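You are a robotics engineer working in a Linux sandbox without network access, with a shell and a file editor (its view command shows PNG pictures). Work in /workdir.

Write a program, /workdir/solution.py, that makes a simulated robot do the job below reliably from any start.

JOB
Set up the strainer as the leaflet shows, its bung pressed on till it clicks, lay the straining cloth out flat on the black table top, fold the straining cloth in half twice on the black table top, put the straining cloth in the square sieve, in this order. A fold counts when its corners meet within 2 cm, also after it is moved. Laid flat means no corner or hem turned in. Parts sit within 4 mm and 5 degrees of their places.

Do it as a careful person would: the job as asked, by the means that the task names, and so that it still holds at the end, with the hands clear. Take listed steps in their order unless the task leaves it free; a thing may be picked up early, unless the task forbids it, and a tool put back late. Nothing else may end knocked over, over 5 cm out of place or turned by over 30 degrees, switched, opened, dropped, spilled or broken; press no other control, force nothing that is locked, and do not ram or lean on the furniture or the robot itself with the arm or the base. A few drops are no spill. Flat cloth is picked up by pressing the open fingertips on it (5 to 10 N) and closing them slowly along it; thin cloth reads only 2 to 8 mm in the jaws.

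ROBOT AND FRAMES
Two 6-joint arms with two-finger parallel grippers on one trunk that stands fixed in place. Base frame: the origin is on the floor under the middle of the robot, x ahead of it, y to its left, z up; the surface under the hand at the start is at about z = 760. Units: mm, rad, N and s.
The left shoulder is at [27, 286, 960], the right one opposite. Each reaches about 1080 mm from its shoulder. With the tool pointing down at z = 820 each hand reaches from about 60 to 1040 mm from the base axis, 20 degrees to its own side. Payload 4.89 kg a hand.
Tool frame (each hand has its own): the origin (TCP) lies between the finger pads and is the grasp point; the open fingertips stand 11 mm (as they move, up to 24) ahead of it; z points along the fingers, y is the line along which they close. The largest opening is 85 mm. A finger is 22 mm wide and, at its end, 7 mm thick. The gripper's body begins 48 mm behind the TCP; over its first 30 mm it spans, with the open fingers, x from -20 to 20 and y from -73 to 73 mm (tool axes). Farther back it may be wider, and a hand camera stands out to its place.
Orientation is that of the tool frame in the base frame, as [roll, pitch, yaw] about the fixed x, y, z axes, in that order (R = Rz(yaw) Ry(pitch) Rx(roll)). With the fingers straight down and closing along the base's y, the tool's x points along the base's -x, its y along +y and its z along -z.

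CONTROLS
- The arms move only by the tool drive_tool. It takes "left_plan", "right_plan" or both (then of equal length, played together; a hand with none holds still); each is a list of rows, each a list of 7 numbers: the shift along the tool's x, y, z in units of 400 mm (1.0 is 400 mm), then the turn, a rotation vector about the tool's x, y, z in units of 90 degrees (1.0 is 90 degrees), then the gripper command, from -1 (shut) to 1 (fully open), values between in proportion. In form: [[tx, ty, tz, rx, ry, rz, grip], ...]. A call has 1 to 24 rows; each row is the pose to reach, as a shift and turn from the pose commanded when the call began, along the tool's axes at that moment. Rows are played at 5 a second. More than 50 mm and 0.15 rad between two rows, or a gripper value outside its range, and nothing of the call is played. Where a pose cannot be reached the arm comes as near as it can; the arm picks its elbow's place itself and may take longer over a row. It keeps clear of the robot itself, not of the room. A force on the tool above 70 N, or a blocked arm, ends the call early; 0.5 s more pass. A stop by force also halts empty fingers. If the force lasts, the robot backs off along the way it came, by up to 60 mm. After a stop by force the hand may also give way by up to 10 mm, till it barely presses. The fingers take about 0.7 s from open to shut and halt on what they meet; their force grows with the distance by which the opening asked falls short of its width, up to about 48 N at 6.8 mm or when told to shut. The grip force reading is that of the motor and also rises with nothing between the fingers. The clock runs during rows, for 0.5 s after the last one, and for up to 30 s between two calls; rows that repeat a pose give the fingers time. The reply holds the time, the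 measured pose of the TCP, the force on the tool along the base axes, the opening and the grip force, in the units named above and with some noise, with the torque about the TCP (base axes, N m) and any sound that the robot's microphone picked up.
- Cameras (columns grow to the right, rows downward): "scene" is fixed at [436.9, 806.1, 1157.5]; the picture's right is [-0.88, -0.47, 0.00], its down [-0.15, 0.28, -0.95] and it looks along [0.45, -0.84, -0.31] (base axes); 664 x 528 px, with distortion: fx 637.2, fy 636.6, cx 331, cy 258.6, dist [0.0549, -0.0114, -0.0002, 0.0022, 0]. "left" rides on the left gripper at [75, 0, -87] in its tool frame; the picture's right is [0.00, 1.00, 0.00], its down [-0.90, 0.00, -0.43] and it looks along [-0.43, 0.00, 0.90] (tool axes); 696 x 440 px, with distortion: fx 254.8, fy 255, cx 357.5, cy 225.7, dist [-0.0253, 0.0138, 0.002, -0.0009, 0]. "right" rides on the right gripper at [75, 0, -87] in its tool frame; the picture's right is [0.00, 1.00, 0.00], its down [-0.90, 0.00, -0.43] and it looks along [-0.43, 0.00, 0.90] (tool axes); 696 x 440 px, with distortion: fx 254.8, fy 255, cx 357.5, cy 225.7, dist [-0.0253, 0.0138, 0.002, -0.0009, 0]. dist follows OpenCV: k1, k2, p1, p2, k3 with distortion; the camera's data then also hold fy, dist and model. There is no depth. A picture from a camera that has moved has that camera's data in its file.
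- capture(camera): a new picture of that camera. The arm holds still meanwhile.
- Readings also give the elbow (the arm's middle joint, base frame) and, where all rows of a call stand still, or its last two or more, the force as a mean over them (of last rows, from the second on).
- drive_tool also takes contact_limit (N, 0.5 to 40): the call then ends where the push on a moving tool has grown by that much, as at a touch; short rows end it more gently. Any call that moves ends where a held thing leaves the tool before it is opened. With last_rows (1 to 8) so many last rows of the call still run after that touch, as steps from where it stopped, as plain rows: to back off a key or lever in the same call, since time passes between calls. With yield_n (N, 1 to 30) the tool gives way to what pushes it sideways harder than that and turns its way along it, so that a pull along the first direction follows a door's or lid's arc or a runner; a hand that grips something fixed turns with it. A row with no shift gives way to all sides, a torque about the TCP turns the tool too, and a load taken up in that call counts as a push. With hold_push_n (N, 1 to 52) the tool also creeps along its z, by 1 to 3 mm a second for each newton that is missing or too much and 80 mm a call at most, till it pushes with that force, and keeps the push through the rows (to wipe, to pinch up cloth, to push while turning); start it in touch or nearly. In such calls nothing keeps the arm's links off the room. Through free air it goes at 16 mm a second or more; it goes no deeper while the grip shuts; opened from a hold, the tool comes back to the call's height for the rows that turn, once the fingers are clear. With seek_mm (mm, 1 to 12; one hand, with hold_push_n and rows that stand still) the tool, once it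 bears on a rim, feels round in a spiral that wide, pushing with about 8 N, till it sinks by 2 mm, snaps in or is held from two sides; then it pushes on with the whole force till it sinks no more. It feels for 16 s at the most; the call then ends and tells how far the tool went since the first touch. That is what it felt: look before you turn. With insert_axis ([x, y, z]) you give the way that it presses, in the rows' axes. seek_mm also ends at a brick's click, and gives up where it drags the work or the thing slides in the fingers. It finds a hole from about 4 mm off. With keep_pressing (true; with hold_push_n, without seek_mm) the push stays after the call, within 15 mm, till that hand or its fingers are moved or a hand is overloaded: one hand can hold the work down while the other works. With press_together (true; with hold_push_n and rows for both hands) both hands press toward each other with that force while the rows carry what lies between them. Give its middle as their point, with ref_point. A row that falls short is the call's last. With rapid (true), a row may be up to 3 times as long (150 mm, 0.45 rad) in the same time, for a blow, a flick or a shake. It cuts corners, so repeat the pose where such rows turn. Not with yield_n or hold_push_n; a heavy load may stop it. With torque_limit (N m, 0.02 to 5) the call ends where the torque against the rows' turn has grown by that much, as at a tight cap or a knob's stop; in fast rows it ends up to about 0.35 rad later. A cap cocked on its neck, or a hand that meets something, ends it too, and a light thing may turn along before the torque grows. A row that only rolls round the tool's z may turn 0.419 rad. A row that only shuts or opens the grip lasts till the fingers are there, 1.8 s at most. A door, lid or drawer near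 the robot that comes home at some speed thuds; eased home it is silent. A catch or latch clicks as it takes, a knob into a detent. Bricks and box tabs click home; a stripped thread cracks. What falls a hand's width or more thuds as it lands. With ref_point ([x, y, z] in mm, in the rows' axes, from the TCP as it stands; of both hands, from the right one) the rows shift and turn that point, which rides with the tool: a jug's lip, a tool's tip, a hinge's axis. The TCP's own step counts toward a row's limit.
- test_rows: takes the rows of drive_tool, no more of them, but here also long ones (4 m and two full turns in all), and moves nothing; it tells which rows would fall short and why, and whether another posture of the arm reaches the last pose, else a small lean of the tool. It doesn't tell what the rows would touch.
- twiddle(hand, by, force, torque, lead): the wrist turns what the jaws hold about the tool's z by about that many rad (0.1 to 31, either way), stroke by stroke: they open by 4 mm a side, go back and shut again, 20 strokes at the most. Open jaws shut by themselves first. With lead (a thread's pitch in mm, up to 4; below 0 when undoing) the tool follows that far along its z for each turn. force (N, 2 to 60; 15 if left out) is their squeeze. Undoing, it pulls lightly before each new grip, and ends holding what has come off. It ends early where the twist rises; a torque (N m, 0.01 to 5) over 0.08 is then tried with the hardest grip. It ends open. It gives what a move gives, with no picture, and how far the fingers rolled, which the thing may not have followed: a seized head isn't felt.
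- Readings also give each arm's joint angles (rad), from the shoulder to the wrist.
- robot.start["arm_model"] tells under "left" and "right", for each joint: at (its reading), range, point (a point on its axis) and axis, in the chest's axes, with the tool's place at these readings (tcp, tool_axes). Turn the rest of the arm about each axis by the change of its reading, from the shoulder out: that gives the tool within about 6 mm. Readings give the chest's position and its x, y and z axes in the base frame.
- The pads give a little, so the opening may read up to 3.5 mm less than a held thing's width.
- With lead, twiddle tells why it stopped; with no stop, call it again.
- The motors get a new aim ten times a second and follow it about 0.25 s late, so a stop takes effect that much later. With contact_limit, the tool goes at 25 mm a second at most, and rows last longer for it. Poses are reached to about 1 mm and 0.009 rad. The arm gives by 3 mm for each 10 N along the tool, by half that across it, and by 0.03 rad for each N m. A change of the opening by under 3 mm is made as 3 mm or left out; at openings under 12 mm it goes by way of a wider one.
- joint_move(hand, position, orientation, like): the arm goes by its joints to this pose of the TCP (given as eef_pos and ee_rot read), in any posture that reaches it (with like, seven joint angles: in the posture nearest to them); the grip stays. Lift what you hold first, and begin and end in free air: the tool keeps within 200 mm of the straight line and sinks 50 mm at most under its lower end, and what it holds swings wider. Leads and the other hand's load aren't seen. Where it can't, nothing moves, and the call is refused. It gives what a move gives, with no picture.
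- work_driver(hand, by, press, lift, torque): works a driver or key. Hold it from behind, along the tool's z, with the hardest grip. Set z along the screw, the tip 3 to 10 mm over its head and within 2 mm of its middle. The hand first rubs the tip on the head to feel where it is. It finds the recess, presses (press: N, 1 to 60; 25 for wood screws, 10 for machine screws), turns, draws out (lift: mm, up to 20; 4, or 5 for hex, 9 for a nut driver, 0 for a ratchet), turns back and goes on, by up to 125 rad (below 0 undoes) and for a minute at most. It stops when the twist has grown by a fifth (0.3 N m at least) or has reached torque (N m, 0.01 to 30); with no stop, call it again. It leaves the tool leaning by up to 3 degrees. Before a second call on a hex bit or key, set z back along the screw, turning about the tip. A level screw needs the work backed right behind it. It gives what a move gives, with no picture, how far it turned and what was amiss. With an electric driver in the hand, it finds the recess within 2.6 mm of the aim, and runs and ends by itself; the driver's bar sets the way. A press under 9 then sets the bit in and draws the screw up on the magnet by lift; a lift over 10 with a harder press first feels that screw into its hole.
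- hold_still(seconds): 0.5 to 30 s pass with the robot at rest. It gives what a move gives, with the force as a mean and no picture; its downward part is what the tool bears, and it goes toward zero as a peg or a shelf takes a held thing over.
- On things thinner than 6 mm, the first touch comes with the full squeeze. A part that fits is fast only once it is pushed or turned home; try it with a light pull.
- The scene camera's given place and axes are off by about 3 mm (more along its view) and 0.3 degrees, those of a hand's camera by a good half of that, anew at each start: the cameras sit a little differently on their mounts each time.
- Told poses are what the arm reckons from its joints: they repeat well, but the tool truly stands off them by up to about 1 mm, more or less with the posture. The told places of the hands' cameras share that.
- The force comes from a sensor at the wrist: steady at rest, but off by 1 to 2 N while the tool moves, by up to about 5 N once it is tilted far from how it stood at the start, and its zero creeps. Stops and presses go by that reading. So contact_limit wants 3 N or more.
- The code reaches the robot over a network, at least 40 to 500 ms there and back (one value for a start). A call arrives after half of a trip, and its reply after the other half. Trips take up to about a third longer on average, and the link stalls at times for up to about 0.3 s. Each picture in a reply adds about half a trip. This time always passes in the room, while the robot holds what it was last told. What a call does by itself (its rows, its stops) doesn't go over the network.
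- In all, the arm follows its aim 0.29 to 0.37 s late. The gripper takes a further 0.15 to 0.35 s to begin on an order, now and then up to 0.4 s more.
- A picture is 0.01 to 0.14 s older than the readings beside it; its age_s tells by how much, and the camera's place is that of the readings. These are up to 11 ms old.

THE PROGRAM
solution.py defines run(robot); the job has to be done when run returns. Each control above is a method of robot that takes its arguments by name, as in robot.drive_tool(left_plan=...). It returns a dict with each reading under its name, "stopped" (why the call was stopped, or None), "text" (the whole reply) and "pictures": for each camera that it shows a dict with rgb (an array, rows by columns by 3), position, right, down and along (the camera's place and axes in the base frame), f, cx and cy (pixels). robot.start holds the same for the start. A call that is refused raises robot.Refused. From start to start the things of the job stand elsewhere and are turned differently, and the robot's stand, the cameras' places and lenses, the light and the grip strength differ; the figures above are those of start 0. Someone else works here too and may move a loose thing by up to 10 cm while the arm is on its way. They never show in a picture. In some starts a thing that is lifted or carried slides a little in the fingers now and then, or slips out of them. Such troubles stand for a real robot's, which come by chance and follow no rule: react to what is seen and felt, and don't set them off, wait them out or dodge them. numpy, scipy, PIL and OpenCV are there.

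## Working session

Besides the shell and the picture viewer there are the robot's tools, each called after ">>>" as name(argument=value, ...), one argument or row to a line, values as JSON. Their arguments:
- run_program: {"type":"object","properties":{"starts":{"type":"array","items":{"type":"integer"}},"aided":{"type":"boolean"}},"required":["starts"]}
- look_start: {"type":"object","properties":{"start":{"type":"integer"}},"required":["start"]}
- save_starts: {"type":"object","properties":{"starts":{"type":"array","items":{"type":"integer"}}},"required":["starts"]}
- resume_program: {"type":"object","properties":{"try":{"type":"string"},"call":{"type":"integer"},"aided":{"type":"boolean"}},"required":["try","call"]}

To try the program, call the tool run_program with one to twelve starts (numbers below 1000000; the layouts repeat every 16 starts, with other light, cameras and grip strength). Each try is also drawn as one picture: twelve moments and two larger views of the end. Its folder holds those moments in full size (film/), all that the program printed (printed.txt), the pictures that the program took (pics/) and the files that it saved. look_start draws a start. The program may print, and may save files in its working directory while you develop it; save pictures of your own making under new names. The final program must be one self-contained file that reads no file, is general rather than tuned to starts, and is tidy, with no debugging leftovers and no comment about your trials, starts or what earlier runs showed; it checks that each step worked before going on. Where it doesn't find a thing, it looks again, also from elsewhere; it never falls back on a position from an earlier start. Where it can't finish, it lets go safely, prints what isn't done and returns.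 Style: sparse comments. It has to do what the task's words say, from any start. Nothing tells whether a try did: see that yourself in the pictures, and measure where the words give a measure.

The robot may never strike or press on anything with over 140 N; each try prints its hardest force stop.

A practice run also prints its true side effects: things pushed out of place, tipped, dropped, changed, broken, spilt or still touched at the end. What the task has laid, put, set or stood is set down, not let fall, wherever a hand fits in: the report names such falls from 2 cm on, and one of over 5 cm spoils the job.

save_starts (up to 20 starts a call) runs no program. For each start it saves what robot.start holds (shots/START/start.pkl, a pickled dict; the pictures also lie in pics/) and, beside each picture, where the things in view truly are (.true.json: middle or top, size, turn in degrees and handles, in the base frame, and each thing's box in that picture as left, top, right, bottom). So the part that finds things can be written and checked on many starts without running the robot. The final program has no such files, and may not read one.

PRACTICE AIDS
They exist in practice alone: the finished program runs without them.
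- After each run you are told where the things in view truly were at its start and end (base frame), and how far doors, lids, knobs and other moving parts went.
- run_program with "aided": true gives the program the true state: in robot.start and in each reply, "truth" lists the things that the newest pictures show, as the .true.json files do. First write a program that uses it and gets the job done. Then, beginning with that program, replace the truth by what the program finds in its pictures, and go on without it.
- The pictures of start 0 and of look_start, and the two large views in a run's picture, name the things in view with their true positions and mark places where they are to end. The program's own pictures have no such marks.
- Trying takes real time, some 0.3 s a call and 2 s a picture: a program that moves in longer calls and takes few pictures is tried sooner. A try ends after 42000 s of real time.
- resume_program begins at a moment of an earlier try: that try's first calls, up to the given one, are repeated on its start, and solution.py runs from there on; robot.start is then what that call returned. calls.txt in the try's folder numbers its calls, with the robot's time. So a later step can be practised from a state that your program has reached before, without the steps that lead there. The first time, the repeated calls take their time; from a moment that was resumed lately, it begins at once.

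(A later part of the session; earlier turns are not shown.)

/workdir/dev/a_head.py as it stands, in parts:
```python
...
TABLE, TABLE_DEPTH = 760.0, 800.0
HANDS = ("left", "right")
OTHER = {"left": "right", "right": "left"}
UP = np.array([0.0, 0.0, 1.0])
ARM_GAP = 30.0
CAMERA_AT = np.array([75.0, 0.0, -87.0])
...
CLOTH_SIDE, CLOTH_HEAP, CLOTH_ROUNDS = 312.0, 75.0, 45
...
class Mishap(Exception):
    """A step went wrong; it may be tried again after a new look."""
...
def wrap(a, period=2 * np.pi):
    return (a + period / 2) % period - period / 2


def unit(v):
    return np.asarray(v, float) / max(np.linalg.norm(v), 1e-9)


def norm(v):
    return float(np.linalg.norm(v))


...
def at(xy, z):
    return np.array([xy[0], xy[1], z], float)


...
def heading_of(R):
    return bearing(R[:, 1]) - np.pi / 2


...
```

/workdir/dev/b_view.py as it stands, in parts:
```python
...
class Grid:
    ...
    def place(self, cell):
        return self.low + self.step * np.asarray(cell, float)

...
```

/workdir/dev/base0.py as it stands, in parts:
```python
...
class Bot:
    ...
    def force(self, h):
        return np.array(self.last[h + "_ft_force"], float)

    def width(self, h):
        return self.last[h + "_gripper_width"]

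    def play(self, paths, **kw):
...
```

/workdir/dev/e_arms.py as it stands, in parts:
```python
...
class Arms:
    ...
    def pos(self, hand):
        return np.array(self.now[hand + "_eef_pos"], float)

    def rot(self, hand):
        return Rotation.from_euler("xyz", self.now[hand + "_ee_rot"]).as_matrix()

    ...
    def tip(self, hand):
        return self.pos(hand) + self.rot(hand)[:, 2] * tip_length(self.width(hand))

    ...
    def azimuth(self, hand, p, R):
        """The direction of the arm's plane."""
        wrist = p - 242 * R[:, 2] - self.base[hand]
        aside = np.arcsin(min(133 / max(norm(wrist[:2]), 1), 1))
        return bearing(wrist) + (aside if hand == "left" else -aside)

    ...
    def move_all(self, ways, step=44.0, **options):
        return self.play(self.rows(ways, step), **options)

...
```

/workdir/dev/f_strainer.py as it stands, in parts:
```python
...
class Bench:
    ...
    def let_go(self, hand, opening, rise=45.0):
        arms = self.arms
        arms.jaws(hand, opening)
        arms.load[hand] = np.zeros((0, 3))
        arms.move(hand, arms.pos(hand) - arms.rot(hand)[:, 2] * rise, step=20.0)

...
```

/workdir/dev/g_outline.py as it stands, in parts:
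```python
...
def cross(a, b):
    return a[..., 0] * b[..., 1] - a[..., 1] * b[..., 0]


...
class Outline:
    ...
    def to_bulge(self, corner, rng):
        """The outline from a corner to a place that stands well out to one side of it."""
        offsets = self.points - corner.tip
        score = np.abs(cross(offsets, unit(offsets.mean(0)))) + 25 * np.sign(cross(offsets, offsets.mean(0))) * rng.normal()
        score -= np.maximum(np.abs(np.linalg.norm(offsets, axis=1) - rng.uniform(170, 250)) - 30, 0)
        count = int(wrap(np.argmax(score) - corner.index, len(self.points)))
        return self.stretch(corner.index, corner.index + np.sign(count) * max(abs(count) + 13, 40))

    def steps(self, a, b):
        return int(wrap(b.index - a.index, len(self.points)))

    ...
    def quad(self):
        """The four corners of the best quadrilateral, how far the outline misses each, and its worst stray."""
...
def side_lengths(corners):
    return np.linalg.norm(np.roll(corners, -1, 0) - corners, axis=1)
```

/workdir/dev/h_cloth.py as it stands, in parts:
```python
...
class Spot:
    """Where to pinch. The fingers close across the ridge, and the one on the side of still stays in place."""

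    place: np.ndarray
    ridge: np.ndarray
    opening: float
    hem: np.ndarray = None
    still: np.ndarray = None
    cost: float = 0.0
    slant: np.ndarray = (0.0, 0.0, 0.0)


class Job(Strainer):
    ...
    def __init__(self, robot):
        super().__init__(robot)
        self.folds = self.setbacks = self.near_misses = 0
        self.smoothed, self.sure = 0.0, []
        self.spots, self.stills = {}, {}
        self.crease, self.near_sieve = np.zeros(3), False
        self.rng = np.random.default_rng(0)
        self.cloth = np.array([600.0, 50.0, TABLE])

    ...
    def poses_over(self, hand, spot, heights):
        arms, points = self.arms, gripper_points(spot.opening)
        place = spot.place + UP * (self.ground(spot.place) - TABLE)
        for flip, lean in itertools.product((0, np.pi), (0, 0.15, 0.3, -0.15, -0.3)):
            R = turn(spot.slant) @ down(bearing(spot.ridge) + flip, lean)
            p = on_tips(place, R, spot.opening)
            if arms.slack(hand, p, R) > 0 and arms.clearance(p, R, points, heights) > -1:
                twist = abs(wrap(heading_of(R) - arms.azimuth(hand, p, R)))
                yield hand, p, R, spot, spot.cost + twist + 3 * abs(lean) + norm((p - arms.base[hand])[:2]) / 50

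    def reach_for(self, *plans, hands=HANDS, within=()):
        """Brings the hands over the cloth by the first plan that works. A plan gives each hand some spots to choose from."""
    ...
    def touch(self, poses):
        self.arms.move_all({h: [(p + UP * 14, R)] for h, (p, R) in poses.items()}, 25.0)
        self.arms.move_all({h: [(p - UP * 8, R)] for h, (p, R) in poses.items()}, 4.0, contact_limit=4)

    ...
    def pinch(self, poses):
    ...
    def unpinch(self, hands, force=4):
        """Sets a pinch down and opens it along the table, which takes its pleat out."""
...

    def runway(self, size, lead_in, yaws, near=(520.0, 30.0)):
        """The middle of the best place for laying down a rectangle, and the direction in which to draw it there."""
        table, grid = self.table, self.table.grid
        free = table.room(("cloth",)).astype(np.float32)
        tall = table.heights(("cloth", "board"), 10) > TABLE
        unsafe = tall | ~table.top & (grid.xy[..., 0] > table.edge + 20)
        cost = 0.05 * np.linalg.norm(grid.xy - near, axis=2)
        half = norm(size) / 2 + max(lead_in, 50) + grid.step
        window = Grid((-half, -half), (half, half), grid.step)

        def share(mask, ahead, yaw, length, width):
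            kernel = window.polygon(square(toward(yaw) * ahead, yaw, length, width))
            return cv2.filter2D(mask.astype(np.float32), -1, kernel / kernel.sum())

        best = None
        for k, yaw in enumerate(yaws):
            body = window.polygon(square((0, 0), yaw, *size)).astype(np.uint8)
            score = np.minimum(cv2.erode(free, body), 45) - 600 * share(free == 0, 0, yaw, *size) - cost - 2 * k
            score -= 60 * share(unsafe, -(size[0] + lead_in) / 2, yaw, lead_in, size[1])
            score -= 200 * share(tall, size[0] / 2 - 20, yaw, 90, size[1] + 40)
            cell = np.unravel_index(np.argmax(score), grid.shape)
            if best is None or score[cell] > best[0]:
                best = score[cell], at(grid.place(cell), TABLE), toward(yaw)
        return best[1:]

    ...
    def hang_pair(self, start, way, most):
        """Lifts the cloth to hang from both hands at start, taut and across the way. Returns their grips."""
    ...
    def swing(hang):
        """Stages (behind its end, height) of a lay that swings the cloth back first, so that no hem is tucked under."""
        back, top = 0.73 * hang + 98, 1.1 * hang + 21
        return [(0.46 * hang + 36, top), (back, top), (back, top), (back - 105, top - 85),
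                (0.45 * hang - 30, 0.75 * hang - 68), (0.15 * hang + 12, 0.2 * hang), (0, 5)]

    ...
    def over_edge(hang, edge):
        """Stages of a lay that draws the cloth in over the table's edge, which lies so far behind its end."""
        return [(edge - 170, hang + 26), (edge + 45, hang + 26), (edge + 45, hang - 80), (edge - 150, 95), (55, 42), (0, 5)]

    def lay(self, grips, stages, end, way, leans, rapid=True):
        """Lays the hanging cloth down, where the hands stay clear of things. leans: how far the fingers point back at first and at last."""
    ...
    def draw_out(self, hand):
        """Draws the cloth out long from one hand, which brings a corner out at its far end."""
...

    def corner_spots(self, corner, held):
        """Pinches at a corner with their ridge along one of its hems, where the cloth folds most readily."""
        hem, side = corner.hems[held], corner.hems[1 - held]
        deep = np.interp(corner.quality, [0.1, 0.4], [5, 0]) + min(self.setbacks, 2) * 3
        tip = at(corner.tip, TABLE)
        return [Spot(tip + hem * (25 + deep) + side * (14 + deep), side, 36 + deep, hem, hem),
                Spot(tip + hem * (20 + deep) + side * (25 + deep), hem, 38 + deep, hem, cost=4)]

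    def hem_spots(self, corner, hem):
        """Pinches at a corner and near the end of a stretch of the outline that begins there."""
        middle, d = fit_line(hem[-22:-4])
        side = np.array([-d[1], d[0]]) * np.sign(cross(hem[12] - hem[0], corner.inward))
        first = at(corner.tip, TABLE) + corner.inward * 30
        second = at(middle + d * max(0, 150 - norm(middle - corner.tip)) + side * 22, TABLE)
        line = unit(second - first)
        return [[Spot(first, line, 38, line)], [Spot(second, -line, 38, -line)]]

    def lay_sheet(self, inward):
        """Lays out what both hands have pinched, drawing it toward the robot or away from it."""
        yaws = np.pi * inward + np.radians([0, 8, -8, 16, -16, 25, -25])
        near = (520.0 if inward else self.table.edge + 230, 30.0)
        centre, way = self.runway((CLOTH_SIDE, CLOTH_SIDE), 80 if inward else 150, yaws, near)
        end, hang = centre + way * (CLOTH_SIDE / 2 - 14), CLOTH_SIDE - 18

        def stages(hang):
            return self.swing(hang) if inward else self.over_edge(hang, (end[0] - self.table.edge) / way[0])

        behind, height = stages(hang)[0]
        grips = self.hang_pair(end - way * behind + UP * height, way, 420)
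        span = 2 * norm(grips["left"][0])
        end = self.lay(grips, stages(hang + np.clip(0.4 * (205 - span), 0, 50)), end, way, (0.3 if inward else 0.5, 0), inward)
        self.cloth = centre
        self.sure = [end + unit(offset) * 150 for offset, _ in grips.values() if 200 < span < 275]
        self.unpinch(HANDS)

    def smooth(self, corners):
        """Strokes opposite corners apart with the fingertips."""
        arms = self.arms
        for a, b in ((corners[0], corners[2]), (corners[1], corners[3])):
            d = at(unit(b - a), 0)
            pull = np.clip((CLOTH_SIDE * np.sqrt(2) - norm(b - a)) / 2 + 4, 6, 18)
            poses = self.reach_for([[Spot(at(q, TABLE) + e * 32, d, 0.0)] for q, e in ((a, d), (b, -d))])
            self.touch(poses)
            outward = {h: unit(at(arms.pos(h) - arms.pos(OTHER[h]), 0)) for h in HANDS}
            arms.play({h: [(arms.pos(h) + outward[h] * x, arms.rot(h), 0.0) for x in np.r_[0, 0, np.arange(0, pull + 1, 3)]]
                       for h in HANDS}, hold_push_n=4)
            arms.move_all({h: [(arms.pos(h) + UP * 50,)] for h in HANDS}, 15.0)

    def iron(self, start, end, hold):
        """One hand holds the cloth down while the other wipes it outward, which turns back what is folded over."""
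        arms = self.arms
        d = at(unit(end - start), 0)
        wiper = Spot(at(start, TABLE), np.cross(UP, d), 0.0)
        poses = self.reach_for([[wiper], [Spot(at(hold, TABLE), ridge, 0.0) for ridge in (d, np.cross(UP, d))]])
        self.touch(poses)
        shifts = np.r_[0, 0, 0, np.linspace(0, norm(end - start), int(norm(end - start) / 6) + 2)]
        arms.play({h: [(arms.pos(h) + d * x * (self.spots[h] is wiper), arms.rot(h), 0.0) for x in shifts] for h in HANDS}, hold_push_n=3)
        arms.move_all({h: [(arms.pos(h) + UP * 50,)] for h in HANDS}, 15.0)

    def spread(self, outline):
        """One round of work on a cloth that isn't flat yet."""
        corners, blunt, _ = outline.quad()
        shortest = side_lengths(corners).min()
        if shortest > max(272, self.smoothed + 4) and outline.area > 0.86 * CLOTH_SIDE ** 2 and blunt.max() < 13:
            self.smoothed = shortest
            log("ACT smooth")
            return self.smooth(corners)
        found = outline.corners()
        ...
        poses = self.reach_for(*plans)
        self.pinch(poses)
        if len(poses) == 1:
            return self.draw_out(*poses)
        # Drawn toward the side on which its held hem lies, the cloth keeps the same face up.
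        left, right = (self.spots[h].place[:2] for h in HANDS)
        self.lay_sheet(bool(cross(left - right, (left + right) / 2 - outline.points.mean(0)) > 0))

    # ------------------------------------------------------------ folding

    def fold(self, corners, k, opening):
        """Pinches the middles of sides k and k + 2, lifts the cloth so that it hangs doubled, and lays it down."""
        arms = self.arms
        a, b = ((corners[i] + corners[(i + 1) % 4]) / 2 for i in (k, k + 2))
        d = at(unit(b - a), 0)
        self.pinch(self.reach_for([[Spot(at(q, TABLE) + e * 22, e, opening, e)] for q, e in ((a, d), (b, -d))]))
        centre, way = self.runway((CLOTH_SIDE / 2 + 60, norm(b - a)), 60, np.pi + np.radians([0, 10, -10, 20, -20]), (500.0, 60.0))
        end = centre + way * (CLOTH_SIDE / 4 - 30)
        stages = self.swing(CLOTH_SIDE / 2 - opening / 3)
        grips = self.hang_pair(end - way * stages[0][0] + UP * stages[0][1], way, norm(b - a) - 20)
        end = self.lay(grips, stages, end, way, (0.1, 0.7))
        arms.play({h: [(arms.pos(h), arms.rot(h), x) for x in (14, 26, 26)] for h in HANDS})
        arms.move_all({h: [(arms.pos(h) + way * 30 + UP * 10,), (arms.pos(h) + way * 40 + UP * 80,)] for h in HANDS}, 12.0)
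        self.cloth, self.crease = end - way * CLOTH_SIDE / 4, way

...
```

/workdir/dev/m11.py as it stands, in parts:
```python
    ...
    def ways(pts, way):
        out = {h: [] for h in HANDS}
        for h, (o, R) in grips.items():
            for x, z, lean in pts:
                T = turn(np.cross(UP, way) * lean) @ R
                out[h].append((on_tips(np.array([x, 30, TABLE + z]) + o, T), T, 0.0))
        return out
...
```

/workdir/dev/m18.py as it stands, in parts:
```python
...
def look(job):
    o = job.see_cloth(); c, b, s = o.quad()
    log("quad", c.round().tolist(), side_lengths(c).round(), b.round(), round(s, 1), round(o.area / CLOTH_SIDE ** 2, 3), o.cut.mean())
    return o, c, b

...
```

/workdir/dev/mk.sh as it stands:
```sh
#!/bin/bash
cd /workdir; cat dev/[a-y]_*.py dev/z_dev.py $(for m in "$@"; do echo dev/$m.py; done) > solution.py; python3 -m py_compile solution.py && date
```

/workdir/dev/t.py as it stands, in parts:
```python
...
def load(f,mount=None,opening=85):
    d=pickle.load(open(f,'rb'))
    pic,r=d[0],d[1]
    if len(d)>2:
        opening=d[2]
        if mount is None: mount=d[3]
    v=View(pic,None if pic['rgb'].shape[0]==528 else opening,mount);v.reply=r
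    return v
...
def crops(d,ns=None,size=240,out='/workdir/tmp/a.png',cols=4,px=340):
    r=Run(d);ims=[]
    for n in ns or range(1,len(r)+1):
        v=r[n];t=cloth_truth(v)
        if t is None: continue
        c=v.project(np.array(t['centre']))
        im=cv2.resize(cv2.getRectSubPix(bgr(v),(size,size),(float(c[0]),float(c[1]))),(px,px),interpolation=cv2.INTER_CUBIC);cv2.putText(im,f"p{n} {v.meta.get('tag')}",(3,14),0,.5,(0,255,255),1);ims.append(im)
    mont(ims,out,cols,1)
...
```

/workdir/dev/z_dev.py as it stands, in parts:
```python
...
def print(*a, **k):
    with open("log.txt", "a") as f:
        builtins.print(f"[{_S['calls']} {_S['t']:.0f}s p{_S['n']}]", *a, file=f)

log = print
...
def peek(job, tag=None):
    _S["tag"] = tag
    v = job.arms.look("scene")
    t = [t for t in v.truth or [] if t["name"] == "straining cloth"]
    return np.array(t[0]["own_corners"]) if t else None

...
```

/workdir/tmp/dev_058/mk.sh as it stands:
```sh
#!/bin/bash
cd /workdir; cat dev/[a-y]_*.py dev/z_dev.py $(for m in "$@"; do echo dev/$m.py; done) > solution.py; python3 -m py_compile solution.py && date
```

View /workdir/runs/060_start44/film.png

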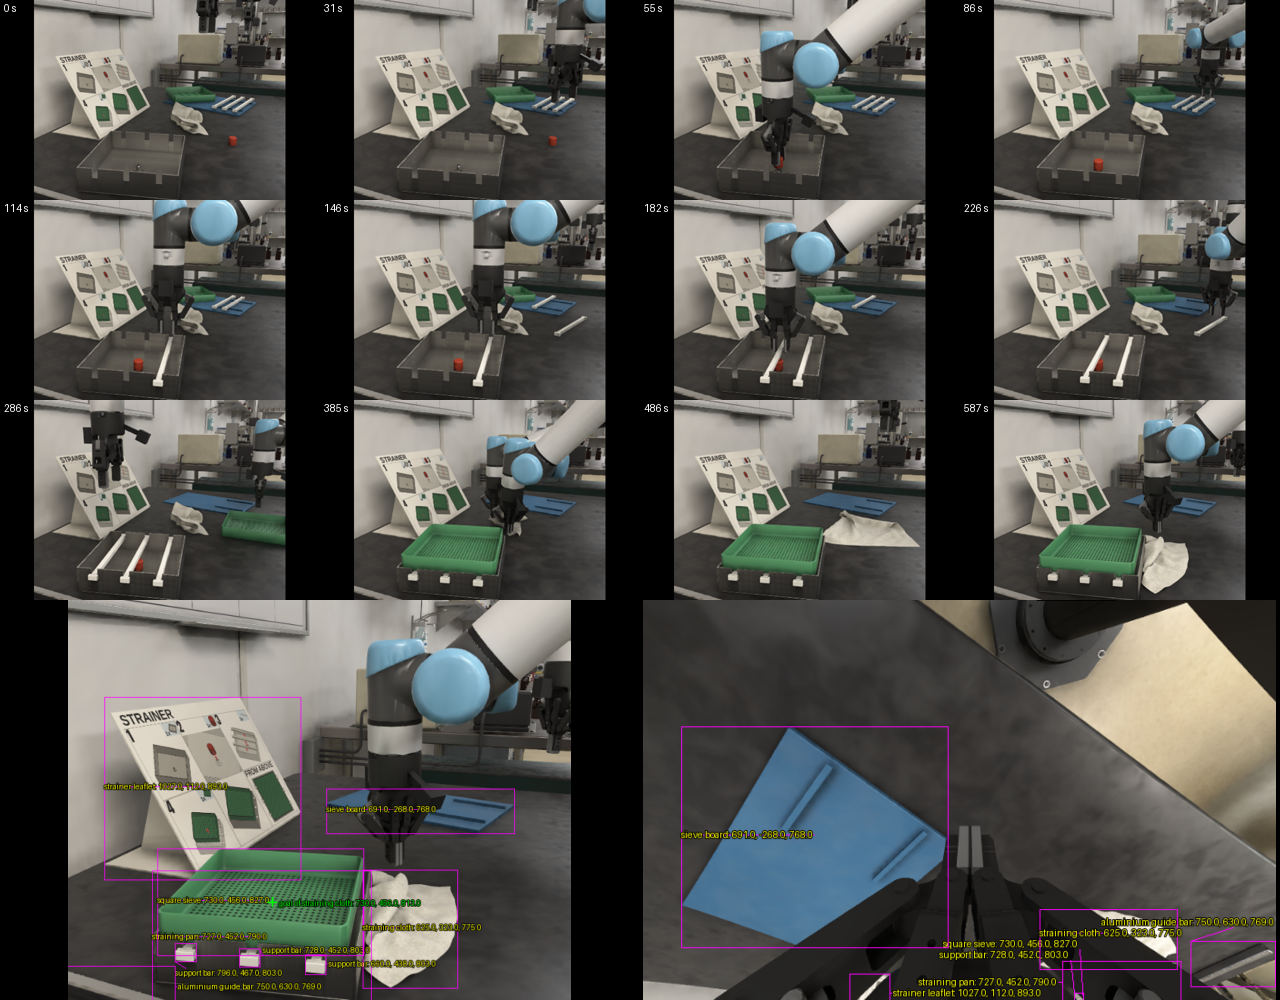

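```bash
cd /workdir; cat > dev/x.py <<'E'

def rd(job, tag):
    a = job.arms
    log(tag, [(h, a.tip(h).round(1), a.width(h), a.force(h), a.now[h + "_grasp_force"]) for h in HANDS]); peek(job, tag)

def EXP(job):
    o, c, b = look(job)
    k = int(np.argmax(b)); d = unit(c[k] - c[k - 2])
    start, end, hold = c[k] - d * (2 * b[k] + 35), c[k] + d * 5, c[k - 2] + d * 60
    arms = job.arms; d = at(d, 0)
    wiper = Spot(at(start, TABLE), np.cross(UP, d), 0.0)
    poses = job.reach_for([[wiper], [Spot(at(hold, TABLE), ridge, 0.0) for ridge in (d, np.cross(UP, d))]])
    rd(job, "over")
    job.touch(poses); rd(job, "touch")
    shifts = np.r_[0, 0, 0, np.linspace(0, norm(end - start), int(norm(end - start) / 6) + 2)]
    arms.play({h: [(arms.pos(h) + d * x * (job.spots[h] is wiper), arms.rot(h), 0.0) for x in shifts] for h in HANDS}, hold_push_n=3)
    rd(job, "wiped")
    arms.move_all({h: [(arms.pos(h) + UP * 50,)] for h in HANDS}, 15.0)
    rd(job, "lifted")
    arms.play({h: [(arms.pos(h), arms.rot(h), 30.0)] * 4 for h in HANDS})
    rd(job, "opened")
    look(job)
E
dev/mk.sh stdata m18 x
```

```text
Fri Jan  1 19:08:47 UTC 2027
```

>>> resume_program(
  try="059_start44",
  call=262,
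  aided=true,
)

```text
start 44: the program ran to its end; ended at 585 s after 18 calls; force stops 0; side effects: none; picture: runs/061_start44/film.png
truly, at the start (base frame, mm): straining pan middle [727.0, 451.0, 790.0], turned 103.0 degrees; support bar middle [528.0, -228.0, 781.0], turned -103.0 degrees; support bar middle [572.0, -239.0, 781.0], turned -103.0 degrees; support bar middle [617.0, -250.0, 781.0], turned -103.0 degrees; square sieve middle [807.0, -313.0, 786.0], turned 33.0 degrees; drain bung middle [527.0, 192.0, 772.0], turned -175.0 degrees; straining cloth middle [718.0, 46.0, 780.0], its own corners [[692.0, 30.0, 761.0], [756.0, -39.0, 761.0], [773.0, 38.0, 816.0], [611.0, 144.0, 761.0]], 23% lying open; black table top top [725.0, 100.0, 760.0], turned 0.0 degrees; square sieve top [807.0, -313.0, 772.0], turned 33.0 degrees; sieve board middle [691.0, -268.0, 768.0], turned -103.0 degrees
truly, at the end (base frame, mm): straining pan middle [727.0, 452.0, 790.0], turned 102.0 degrees; support bar middle [660.0, 438.0, 803.0], turned -78.0 degrees; support bar middle [728.0, 452.0, 803.0], turned -78.0 degrees; support bar middle [796.0, 468.0, 803.0], turned -78.0 degrees; square sieve middle [730.0, 456.0, 827.0], turned 12.0 degrees; straining cloth middle [479.0, 109.0, 762.0], its own corners [[334.0, 241.0, 761.0], [333.0, -60.0, 761.0], [638.0, -20.0, 761.0], [623.0, 276.0, 761.0]], 89% lying open; black table top top [725.0, 100.0, 760.0], turned 0.0 degrees; square sieve top [730.0, 456.0, 813.0], turned 102.0 degrees
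```

```bash
cd /workdir; cut -c1-260 runs/061_start44/log.txt; dev/py <<'E'
crops('061_start44',size=300,cols=3,px=420)
E
```

```text
[2 563s p1]    truth [[317, 254, 761], [342, -55, 761], [654, -30, 761], [612, 266, 761]] 768.0 0.98 [310 313 298 295]
[3 563s p2]    truth [[317, 254, 761], [342, -55, 761], [654, -30, 761], [612, 266, 761]] 768.0 0.98 [310 313 298 295]
[3 563s p2] quad [[337.0, -54.0], [653.0, -32.0], [629.0, 282.0], [315.0, 260.0]] [316. 315. 314. 315.] [ 4.  2. 12.  6.] 12.1 1.012 0.0
[4 563s p2] plan [0] [('left', array([591., 238.]), 0.0), ('right', array([377.,  -9.]), 0.0)]
[5 568s p2] over [('left', array([589.8, 238. , 820.2]), 0.0, array([ 0.5, -0.1, -0.4]), 35.4), ('right', array([375.4, -10.9, 820.2]), 0.0, array([ 0.9, -0.4,  0.9]), 34.0)]
[6 568s p3]    truth [[317, 254, 761], [342, -55, 761], [654, -30, 761], [612, 266, 761]] 768.0 0.98 [310 313 298 295]
[8 571s p3] touch [('left', array([591.2, 237.3, 760.5]), 0.0, array([1. , 0.1, 1. ]), 35.0), ('right', array([377.4,  -8.3, 761. ]), 0.0, array([ 1.3, -0.4,  2. ]), 34.1)]
[9 571s p4]    truth [[317, 254, 761], [342, -54, 761], [654, -30, 761], [612, 266, 761]] 768.0 0.98 [309 312 298 295]
[10 576s p4] wiped [('left', array([631.8, 283.1, 760.6]), 0.0, array([-1.9, -9. ,  2.4]), 35.5), ('right', array([377.7,  -8.1, 760.9]), 0.0, array([1.7, 1. , 3.5]), 33.9)]
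[11 576s p5]    truth [[350, 257, 761], [346, -47, 761], [652, 0, 761], [648, 306, 761]] 770.0 0.88 [304 309 306 302]
[12 578s p5] lifted [('left', array([631.8, 286. , 809.1]), 0.0, array([ 0.9, -0.1, -0.9]), 35.7), ('right', array([377. ,  -8.8, 810.2]), 0.0, array([0.9, 0.4, 0.5]), 33.9)]
[13 578s p6]    truth [[334, 241, 761], [333, -60, 761], [638, -20, 761], [623, 276, 761]] 774.0 0.89 [301 307 296 291]
[14 580s p6] opened [('left', array([631.8, 285.9, 809.8]), 30.0, array([ 0.7, -0.4, -0.6]), 0.1), ('right', array([377. ,  -8.7, 810.9]), 30.0, array([0.8, 0.4, 0.3]), 0.1)]
[15 580s p7]    truth [[334, 241, 761], [333, -60, 761], [638, -20, 761], [623, 276, 761]] 774.0 0.89 [301 307 296 291]
[17 584s p8]    truth [[334, 241, 761], [333, -60, 761], [638, -20, 761], [623, 276, 761]] 774.0 0.89 [301 307 296 291]
[18 584s p9]    truth [[334, 241, 761], [333, -60, 761], [638, -20, 761], [623, 276, 761]] 774.0 0.89 [301 307 296 291]
[18 584s p9] quad [[327.0, -62.0], [637.0, -22.0], [626.0, 282.0], [334.0, 246.0]] [313. 304. 294. 308.] [6. 2. 8. 5.] 10.7 0.911 0.0
```

View /workdir/tmp/a.png

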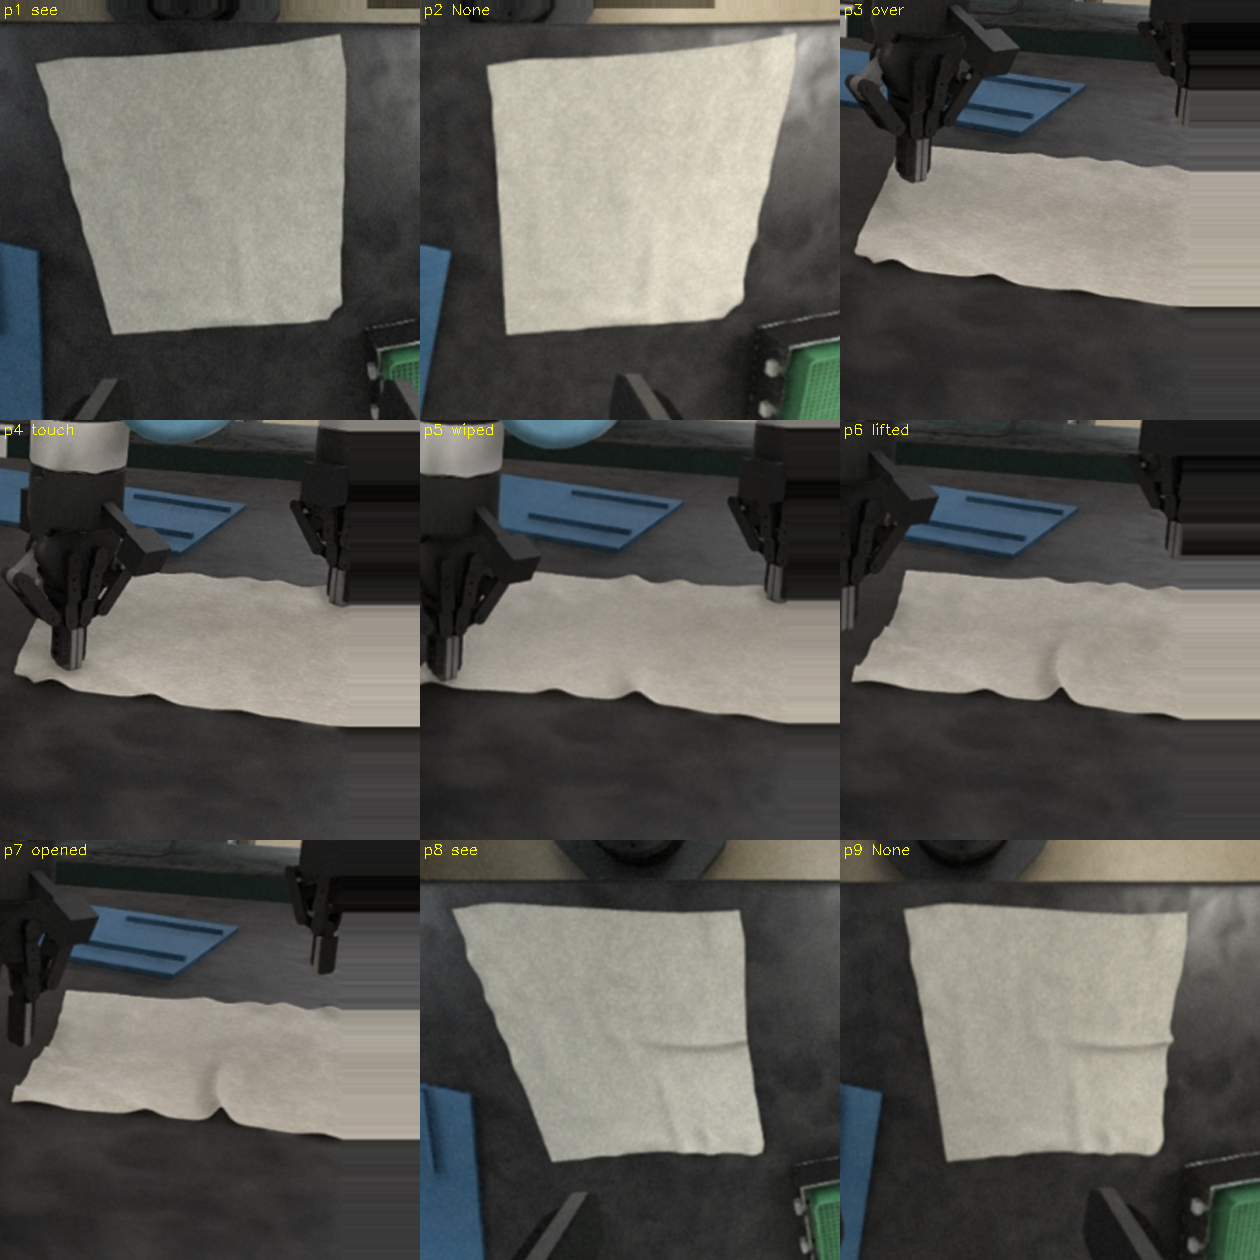

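```bash
cd /workdir
grep -h "out of reach" runs/059_start47/log.txt | head -3 | cut -c1-400; grep -h "blocked" runs/059_start47/log.txt | head -2 | cut -c1-400; dev/py <<'E'
ims=[]
for s in range(16):
    try: st=pickle.load(open(f'/workdir/tmp/table{s}.pkl','rb'))
    except Exception as e: print(s,e);continue
    if s==0: print(type(st), list(st.keys()) if isinstance(st,dict) else '')
E
```

```text
[175 401s p48]    >> left hand out of reach, approached as far as the arm can: row 5 (row 5: the arm would meet the robot's body; short by 13.0 mm and 0.017 rad)
[202 457s p53]    >> left hand out of reach, approached as far as the arm can: row 5 (row 5: the arm would meet the robot's body; short by 4.0 mm and 0.0 rad)
[229 512s p58]    >> left hand out of reach, approached as far as the arm can: row 6 (row 6: the arm would meet the robot's body; short by 4.0 mm and 0.0 rad)
[430 995s p87]    >> stops so far: 1 | stopped in row 15 (left hand): the arm was blocked; the commanded pose is now the measured one
[430 995s p87] the cloth: stopped in row 15 (left hand): the arm was blocked; the commanded pose is now the measured one
<class 'dict'> ['grid', 'top', 'things', 'leaflet']
```

```bash
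cd /workdir; cp -r dev tmp/dev_061; python3 - <<'E'
import re
p='dev/h_cloth.py';s=open(p).read()
def sub(a,b,n=1):
    global s
    assert s.count(a)>=1,a
    s=s.replace(a,b)
def between(a,b,new):
    global s
    i=s.index(a);j=s.index(b,i);s=s[:i]+new+s[j:]
between('    def iron(','    def spread(','')
sub('''    slant: np.ndarray = (0.0, 0.0, 0.0)
''','''    slant: np.ndarray = (0.0, 0.0, 0.0)
    hand: str = None
''')
sub('''spot.cost + twist + 3 * abs(lean) + norm((p - arms.base[hand])[:2]) / 50''',
    '''spot.cost + twist + 3 * abs(lean) + norm((p - arms.base[hand])[:2]) / 50 + 5 * (spot.hand == OTHER[hand])''')
sub('''                twist = abs(wrap(heading_of(R) - arms.azimuth(hand, p, R)))
                yield hand, p, R, spot, spot.cost + twist + 3 * abs(lean) + norm((p - arms.base[hand])[:2]) / 50 + 5 * (spot.hand == OTHER[hand])''',
'''                strain = abs(wrap(heading_of(R) - arms.azimuth(hand, p, R))) + 3 * abs(lean) + norm((p - arms.base[hand])[:2]) / 50
                yield hand, p, R, spot, spot.cost + strain + 5 * (spot.hand == OTHER[hand])''')
sub('''        self.folds = self.setbacks = self.near_misses = 0
        self.smoothed, self.sure = 0.0, []
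''','''        self.folds = self.setbacks = self.near_misses = self.stalls = 0
        self.smoothed, self.widest, self.held = 0.0, 0.0, []
''')
sub('''            cell = np.unravel_index(np.argmax(score), grid.shape)
            if best is None''','''            nearest = grid.xy[..., 0] + np.cos(yaw) * (size[0] / 2 - 14) - abs(np.sin(yaw)) * (size[1] / 2 - 40)
            score -= 3 * np.maximum(BODY_CLEAR - nearest, 0)
            cell = np.unravel_index(np.argmax(score), grid.shape)
            if best is None''')
sub('''    def runway(self''','''    def let_go(self, way):
        """Opens slanted fingers a little and draws them off the cloth's edge."""
        arms = self.arms
        arms.play({h: [(arms.pos(h), arms.rot(h), x) for x in (14, 26, 26)] for h in HANDS})
        arms.move_all({h: [(arms.pos(h) + way * 30 + UP * 10,), (arms.pos(h) + way * 40 + UP * 80, None, 44.0)] for h in HANDS}, 12.0)

    def runway(self''')
sub('''        arms.play({h: [(arms.pos(h), arms.rot(h), x) for x in (14, 26, 26)] for h in HANDS})
        arms.move_all({h: [(arms.pos(h) + way * 30 + UP * 10,), (arms.pos(h) + way * 40 + UP * 80,)] for h in HANDS}, 12.0)
        self.cloth, self.crease''','''        self.let_go(way)
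        self.cloth, self.crease''')
between('    def corner_spots(','    def hem_spots(','''    def corner_spots(self, corner, held, hand, shallow):
        """Pinches at a corner with their ridge along one of its hems, where the cloth folds most readily.

        A shallow pinch takes only the layer that juts out farthest."""
        hem, side = corner.hems[held], corner.hems[1 - held]
        deep = np.interp(corner.quality, [0.1, 0.4], [5, 0]) + min(self.setbacks, 2) * 3
        tip = at(corner.tip, TABLE)
        if shallow:
            return [Spot(tip + hem * 30 + side * 1, side, 36, hem, hem, hand=hand)]
        return [Spot(tip + hem * (25 + deep) + side * (14 + deep), side, 36 + deep, hem, hem, hand=hand),
                Spot(tip + hem * (20 + deep) + side * (25 + deep), hem, 38 + deep, hem, cost=4, hand=hand)]

''')
between('    def lay_sheet(','    def smooth(','''    def lay_sheet(self, inward, flip):
        """Lays out what both hands have pinched, drawing it toward the robot or away from it."""
        yaws = np.pi * inward + np.radians([0, 8, -8, 16, -16, 25, -25])
        near = (520.0 if inward else self.table.edge + 230, 30.0)
        centre, way = self.runway((CLOTH_SIDE, CLOTH_SIDE), 80 if inward else 150, yaws, near)
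        end, hang = centre + way * (CLOTH_SIDE / 2 - (30 if flip else 14)), CLOTH_SIDE - 18

        def stages(hang):
            return self.swing(hang) if inward else self.over_edge(hang, (end[0] - self.table.edge) / way[0])

        behind, height = stages(hang)[0]
        grips = self.hang_pair(end - way * behind + UP * height, way, 420)
        span = 2 * norm(grips["left"][0])
        leans = 0.3 if inward else 0.5, 0.8 if flip else 0
        end = self.lay(grips, stages(hang + np.clip(0.4 * (205 - span), 0, 50)), end, way, leans, inward)
        self.cloth, self.held = centre, [end + offset + unit(offset) * 30 for offset, _ in grips.values()]
        if flip:
            self.let_go(way)
        else:
            self.unpinch(HANDS)

''')
sub('''            arms.move_all({h: [(arms.pos(h) + UP * 50,)] for h in HANDS}, 15.0)

''','''            arms.move_all({h: [(arms.pos(h) + UP * 12,), (arms.pos(h) + UP * 50, None, 20.0)] for h in HANDS}, 10.0)

''')
between('    def spread(','    # ------------------------------------------------------------ folding','''    def best_pair(self, outline, corners, flip):
        """The two corners most likely to be the ends of one hem, anticlockwise, and how likely that is.

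        A hem from which the cloth can be drawn over the table's edge is preferred, for that brushes out what is tucked under."""
        def merit(a, b):
            arc, sag = outline.between(a, b)
            shape = np.interp(norm(a.tip - b.tip), [120, 220, 325, 350], [0, 1, 1, 0]) * np.interp(sag, [14, 60], [1, 0.3])
            return shape * np.interp(arc, [180, 275, 298, 335, 380], [0.2, 0.35, 1, 1, 0.4]) * (a.quality + 0.06) * (b.quality + 0.06)

        def preference(pair):
            return merit(*pair) * np.interp(unit(pair[1].tip - pair[0].tip)[1] * (-1 if flip else 1), [-0.6, -0.3], [0.3, 1])

        pair = max(((a, b) for a, b in itertools.permutations(corners, 2) if outline.steps(a, b) > 0), key=preference, default=None)
        return pair, merit(*pair) if pair else 0.0

    def spread(self, outline):
        """One round of work on a cloth that isn't flat yet. Rounds that gain nothing make the next ones try other ways."""
        corners, blunt, _ = outline.quad()
        shortest, area = side_lengths(corners).min(), outline.area / CLOTH_SIDE ** 2
        if shortest > max(272, self.smoothed + 4) and area > 0.86 and blunt.max() < 10.5:
            self.smoothed = shortest
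            log("ACT smooth")
            return self.smooth(corners)
        found = outline.corners()
        if not found:
            raise Mishap("no corner of the cloth shows")
        if not self.widest - 0.2 < area < self.widest + 0.05:
            self.widest, self.stalls = area, 0
        elif not self.setbacks:
            self.widest, self.stalls = max(self.widest, area), self.stalls + 1
        doubled = self.stalls > 0 and area < 0.7
        flip = self.stalls % 3 == 2 and not doubled
        for c in found:
            c.quality *= np.exp(self.rng.normal() * 0.15 * (1 + 3 * self.setbacks + min(self.stalls, 4)))
            if any(norm(c.tip - q[:2]) < 45 for q in self.held):
                c.quality *= 0.3 if doubled else 1 if self.stalls else 2
        self.smoothed = 0.0

        pair, merit = self.best_pair(outline, found, flip)
        corner, hem = max(((c, outline.hem(c, s)) for c in found for s in (1, -1)),
                          key=lambda o: o[0].quality * min(norm(o[1][-1] - o[0].tip), 240))
        log("corners", [(c.tip.astype(int).tolist(), round(c.quality, 2)) for c in found], merit, norm(hem[-1] - corner.tip))
        plans = []
        if merit > 0.03:
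            shallow = doubled and not self.setbacks
            plans.append([self.corner_spots(c, k, HANDS[k == flip], shallow) for k, c in enumerate(pair)])
        if corner.quality > 0.15 and norm(hem[-1] - corner.tip) > 110 + 25 * self.setbacks:
            plans.append(self.hem_spots(corner, hem))
        log("ACT", ("pair" if merit > 0.03 else "hem" if plans else "bulge") + f" st{self.stalls}" + " flip" * flip, len(plans))
        corner = max(found, key=lambda c: (c.quality + 0.02) * norm(c.tip - outline.middle))
        plans += [self.hem_spots(corner, outline.to_bulge(corner, self.rng)) for _ in range(3)]
        plans.append([[Spot(at(c.tip, TABLE) + c.inward * 30, c.inward, 40, cost=-5 * c.quality) for c in found]])
        poses = self.reach_for(*plans)
        self.pinch(poses)
        self.held = []
        if len(poses) == 1:
            return self.draw_out(*poses)
        # Drawn toward the side on which its held hem lies, the cloth keeps the same face up.
        left, right = (self.spots[h].place[:2] for h in HANDS)
        self.lay_sheet(bool(cross(left - right, (left + right) / 2 - outline.points.mean(0)) > 0) != flip, flip)

''')
open(p,'w').write(s)
p='dev/a_head.py';s=open(p).read()
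sub('ARM_GAP = 30.0','ARM_GAP, BODY_CLEAR = 30.0, 295.0')
open(p,'w').write(s)
E
cat > dev/x.py <<'E'

def EXP(job):
    o, c, b = look(job)
    job.spread(o)
    look(job)
E
dev/mk.sh stdata m18 x
```

```text
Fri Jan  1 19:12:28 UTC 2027
```

>>> resume_program(
  try="059_start44",
  call=262,
  aided=true,
)

```text
start 44: the program ran to its end; ended at 621 s after 25 calls; force stops 0; side effects: none; picture: runs/062_start44/film.png
truly, at the start (base frame, mm): straining pan middle [727.0, 451.0, 790.0], turned 103.0 degrees; support bar middle [528.0, -228.0, 781.0], turned -103.0 degrees; support bar middle [572.0, -239.0, 781.0], turned -103.0 degrees; support bar middle [617.0, -250.0, 781.0], turned -103.0 degrees; square sieve middle [807.0, -313.0, 786.0], turned 33.0 degrees; drain bung middle [527.0, 192.0, 772.0], turned -175.0 degrees; straining cloth middle [718.0, 46.0, 780.0], its own corners [[692.0, 30.0, 761.0], [756.0, -39.0, 761.0], [773.0, 38.0, 816.0], [611.0, 144.0, 761.0]], 23% lying open; black table top top [725.0, 100.0, 760.0], turned 0.0 degrees; square sieve top [807.0, -313.0, 772.0], turned 33.0 degrees; sieve board middle [691.0, -268.0, 768.0], turned -103.0 degrees
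truly, at the end (base frame, mm): straining pan middle [727.0, 451.0, 790.0], turned 103.0 degrees; support bar middle [660.0, 437.0, 803.0], turned -77.0 degrees; support bar middle [728.0, 451.0, 803.0], turned -77.0 degrees; support bar middle [796.0, 467.0, 803.0], turned -78.0 degrees; square sieve middle [728.0, 451.0, 827.0], turned 12.0 degrees; straining cloth middle [540.0, 107.0, 762.0], its own corners [[393.0, -53.0, 761.0], [680.0, -25.0, 761.0], [694.0, 256.0, 761.0], [389.0, 261.0, 761.0]], 93% lying open; black table top top [725.0, 100.0, 760.0], turned 0.0 degrees; square sieve top [728.0, 451.0, 813.0], turned 102.0 degrees
```

```bash
cd /workdir; cut -c1-220 runs/062_start44/log.txt; dev/py <<'E'
crops('062_start44',size=300,cols=3,px=420)
E
```

```text
[2 563s p1]    truth [[317, 254, 761], [342, -55, 761], [654, -30, 761], [612, 266, 761]] 768.0 0.98 [310 313 298 295]
[3 563s p2]    truth [[317, 254, 761], [342, -55, 761], [654, -30, 761], [612, 266, 761]] 768.0 0.98 [310 313 298 295]
[3 563s p2] quad [[338.0, -54.0], [654.0, -32.0], [629.0, 282.0], [315.0, 260.0]] [317. 315. 315. 314.] [ 3.  2. 12.  6.] 12.6 1.012 0.0
[3 563s p2] corners [([340, -54], 0.88), ([653, -30], 0.86), ([628, 266], 0.0), ([606, 284], 0.01), ([315, 253], 0.63)] 0.8658956620440814 304.0861490756616
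[3 563s p2] ACT pair st0 2
[4 563s p2] plan [0] [('right', array([364., -37.]), 0.0), ('left', array([627., -18.]), 0.0)]
[9 578s p2] pinched [('right', 1.7), ('left', 1.9)]
[12 588s p2] span 242.1037163703482
[13 588s p3]    truth [[455, -47, 835], [471, -33, 1061], [484, 227, 1077], [446, 247, 845]] 1092.0 0.15 [226 260 235 294]
[13 588s p3] lay [670. 103.] [1. 0.] 1 0
[24 620s p4]    truth [[393, -53, 761], [680, -25, 761], [694, 256, 761], [389, 261, 761]] 776.0 0.93 [288 281 305 314]
[25 620s p5]    truth [[393, -53, 761], [680, -25, 761], [694, 256, 761], [389, 261, 761]] 776.0 0.93 [288 281 305 314]
[25 620s p5] quad [[387.0, -55.0], [680.0, -32.0], [697.0, 261.0], [385.0, 263.0]] [293. 294. 312. 317.] [5. 8. 7. 4.] 12.5 0.955 0.0
```

View /workdir/tmp/a.png

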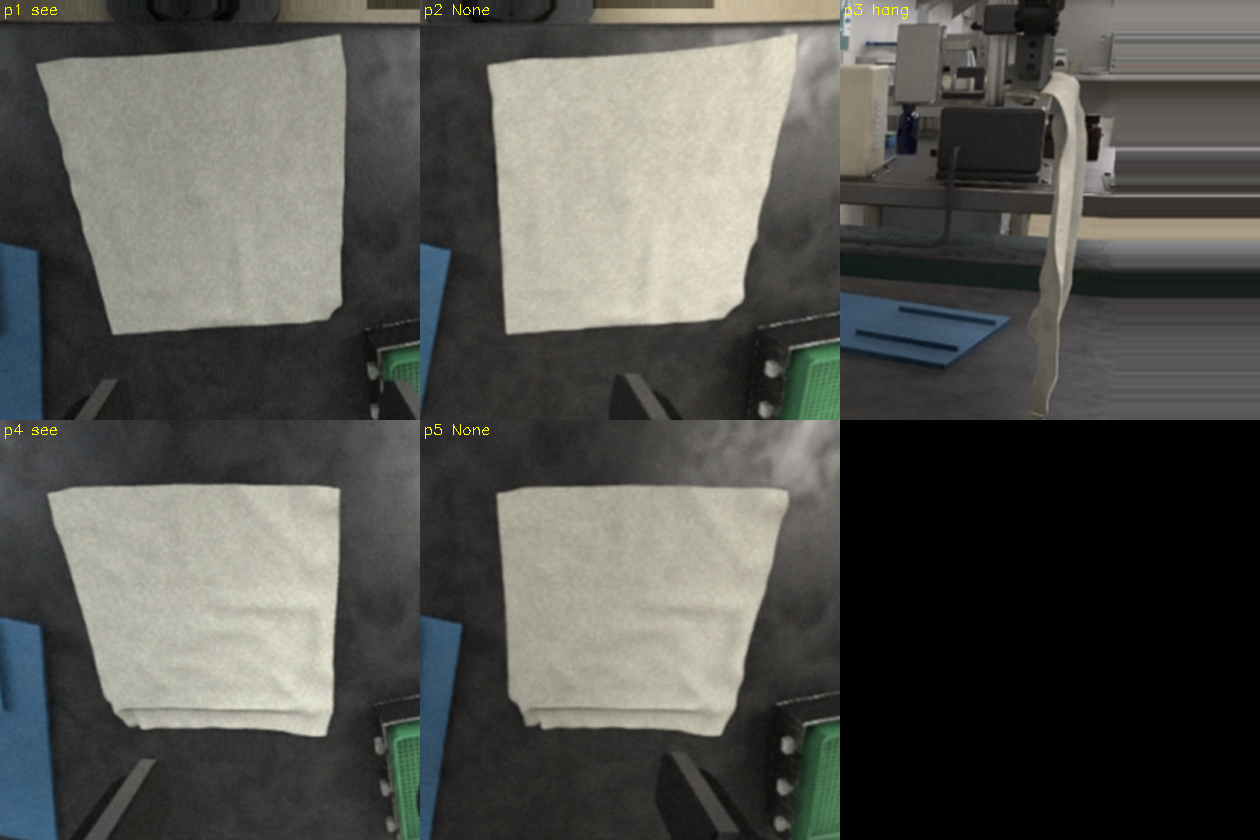

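```bash
cd /workdir; cat > dev/x.py <<'E'

def EXP(job):
    o, c, b = look(job)
    job.widest, job.stalls = 1.0, 1
    job.spread(o)
    o, c, b = look(job)
    job.smooth(c)
    look(job)
E
dev/mk.sh stdata m18 x
```

```text
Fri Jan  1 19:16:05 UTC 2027
```

>>> resume_program(
  try="059_start44",
  call=262,
  aided=true,
)

```text
start 44: the program ran to its end; ended at 610 s after 20 calls; force stops 0; side effects: none; picture: runs/063_start44/film.png
truly, at the start (base frame, mm): straining pan middle [727.0, 451.0, 790.0], turned 103.0 degrees; support bar middle [528.0, -228.0, 781.0], turned -103.0 degrees; support bar middle [572.0, -239.0, 781.0], turned -103.0 degrees; support bar middle [617.0, -250.0, 781.0], turned -103.0 degrees; square sieve middle [807.0, -313.0, 786.0], turned 33.0 degrees; drain bung middle [527.0, 192.0, 772.0], turned -175.0 degrees; straining cloth middle [718.0, 46.0, 780.0], its own corners [[692.0, 30.0, 761.0], [756.0, -39.0, 761.0], [773.0, 38.0, 816.0], [611.0, 144.0, 761.0]], 23% lying open; black table top top [725.0, 100.0, 760.0], turned 0.0 degrees; square sieve top [807.0, -313.0, 772.0], turned 33.0 degrees; sieve board middle [691.0, -268.0, 768.0], turned -103.0 degrees
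truly, at the end (base frame, mm): straining pan middle [727.0, 451.0, 790.0], turned 103.0 degrees; support bar middle [660.0, 437.0, 803.0], turned -77.0 degrees; support bar middle [728.0, 451.0, 803.0], turned -77.0 degrees; support bar middle [796.0, 467.0, 803.0], turned -78.0 degrees; square sieve middle [728.0, 451.0, 827.0], turned 12.0 degrees; straining cloth middle [562.0, 105.0, 762.0], its own corners [[432.0, 273.0, 761.0], [638.0, 239.0, 769.0], [616.0, -45.0, 762.0], [422.0, -27.0, 772.0]], 82% lying open; black table top top [725.0, 100.0, 760.0], turned 0.0 degrees; square sieve top [728.0, 451.0, 813.0], turned 102.0 degrees; sieve board middle [691.0, -268.0, 768.0], turned -103.0 degrees; strainer leaflet middle [1027.0, 112.0, 893.0], turned -89.0 degrees; aluminium guide bar middle [750.0, 630.0, 769.0], turned -2.0 degrees
<run_path>.Mishap: the right hand can't get there
```

```bash
cd /workdir; cut -c1-220 runs/063_start44/log.txt | tail -n +4; dev/py <<'E'
crops('063_start44',[3,4,6],size=300,cols=3,px=420)
E
```

```text
[3 563s p2] corners [([341, -54], 0.91), ([652, -29], 0.78), ([629, 266], 0.01), ([604, 284], 0.01), ([315, 254], 0.54)] 0.8178936647569722 305.88633636877955
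[3 563s p2] ACT pair st2 flip 2
[4 563s p2] plan [0] [('left', array([364., -37.]), 0.0), ('right', array([627., -18.]), 0.0)]
[9 577s p2] pinched [('left', 1.7), ('right', 1.7)]
[12 589s p2] span 237.5699220078596
[13 589s p3]    truth [[486, 263, 834], [463, 236, 1068], [465, -21, 1041], [488, -25, 825]] 1091.0 0.15 [236 258 217 288]
[13 589s p3] lay [654. 103.] [1. 0.] 1 0
[20 610s p3]    >> right hand out of reach, approached as far as the arm can: row 2 (row 2: joint 3 at its end (1 is at the shoulder); short by 5.0 mm and 0.0 rad)
[20 610s p3] Traceback (most recent call last):
  File "solution.py", line 2432, in run
    main(Spy(robot))
    ~~~~^^^^^^^^^^^^
  File "solution.py", line 2462, in main
    EXP(job)
    ~~~^^^^^
  File "solution.py", line 2467, in EXP
    job.spread(o)
    ~~~~~~~~~~^^^
  File "solution.py", line 2205, in spread
    self.lay_sheet(bool(cross(left - right, (left + right) / 2 - outline.points.mean(0)) > 0) != flip, flip)
    ~~~~~~~~~~~~~~^^^^^^^^^^^^^^^^^^^^^^^^^^^^^^^^^^^^^^^^^^^^^^^^^^^^^^^^^^^^^^^^^^^^^^^^^^^^^^^^^^^^^^^^^^
  File "solution.py", line 2129, in lay_sheet
    self.let_go(way)
    ~~~~~~~~~~~^^^^^
  File "solution.py", line 1934, in let_go
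    arms.move_all({h: [(arms.pos(h) + way * 30 + UP * 10,), (arms.pos(h) + way * 40 + UP * 80, None, 44.0)] for h in HANDS}, 12.0)
    ~~~~~~~~~~~~~^^^^^^^^^^^^^^^^^^^^^^^^^^^^^^^^^^^^^^^^^^^^^^^^^^^^^^^^^^^^^^^^^^^^^^^^^^^^^^^^^^^^^^^^^^^^^^^^^^^^^^^^^^^^^^^^^
  File "solution.py", line 865, in move_all
    return self.play(self.rows(ways, step), **options)
           ~~~~~~~~~^^^^^^^^^^^^^^^^^^^^^^^^^^^^^^^^^^
  File "solution.py", line 839, in play
    raise Mishap(f"the {hand} hand can't get there")
<run_path>.Mishap: the right hand can't get there
Traceback (most recent call last):
  File "<stdin>", line 2, in <module>
  File "/workdir/dev/t.py", line 120, in crops
    v=r[n];t=cloth_truth(v)
      ~^^^
  File "/workdir/dev/t.py", line 28, in __getitem__
    m=s.meta[n];pic=dict(m['pic']);pic['rgb']=cv2.imread(s.files[n])[...,::-1]
      ~~~~~~^^^
IndexError: list index out of range
```

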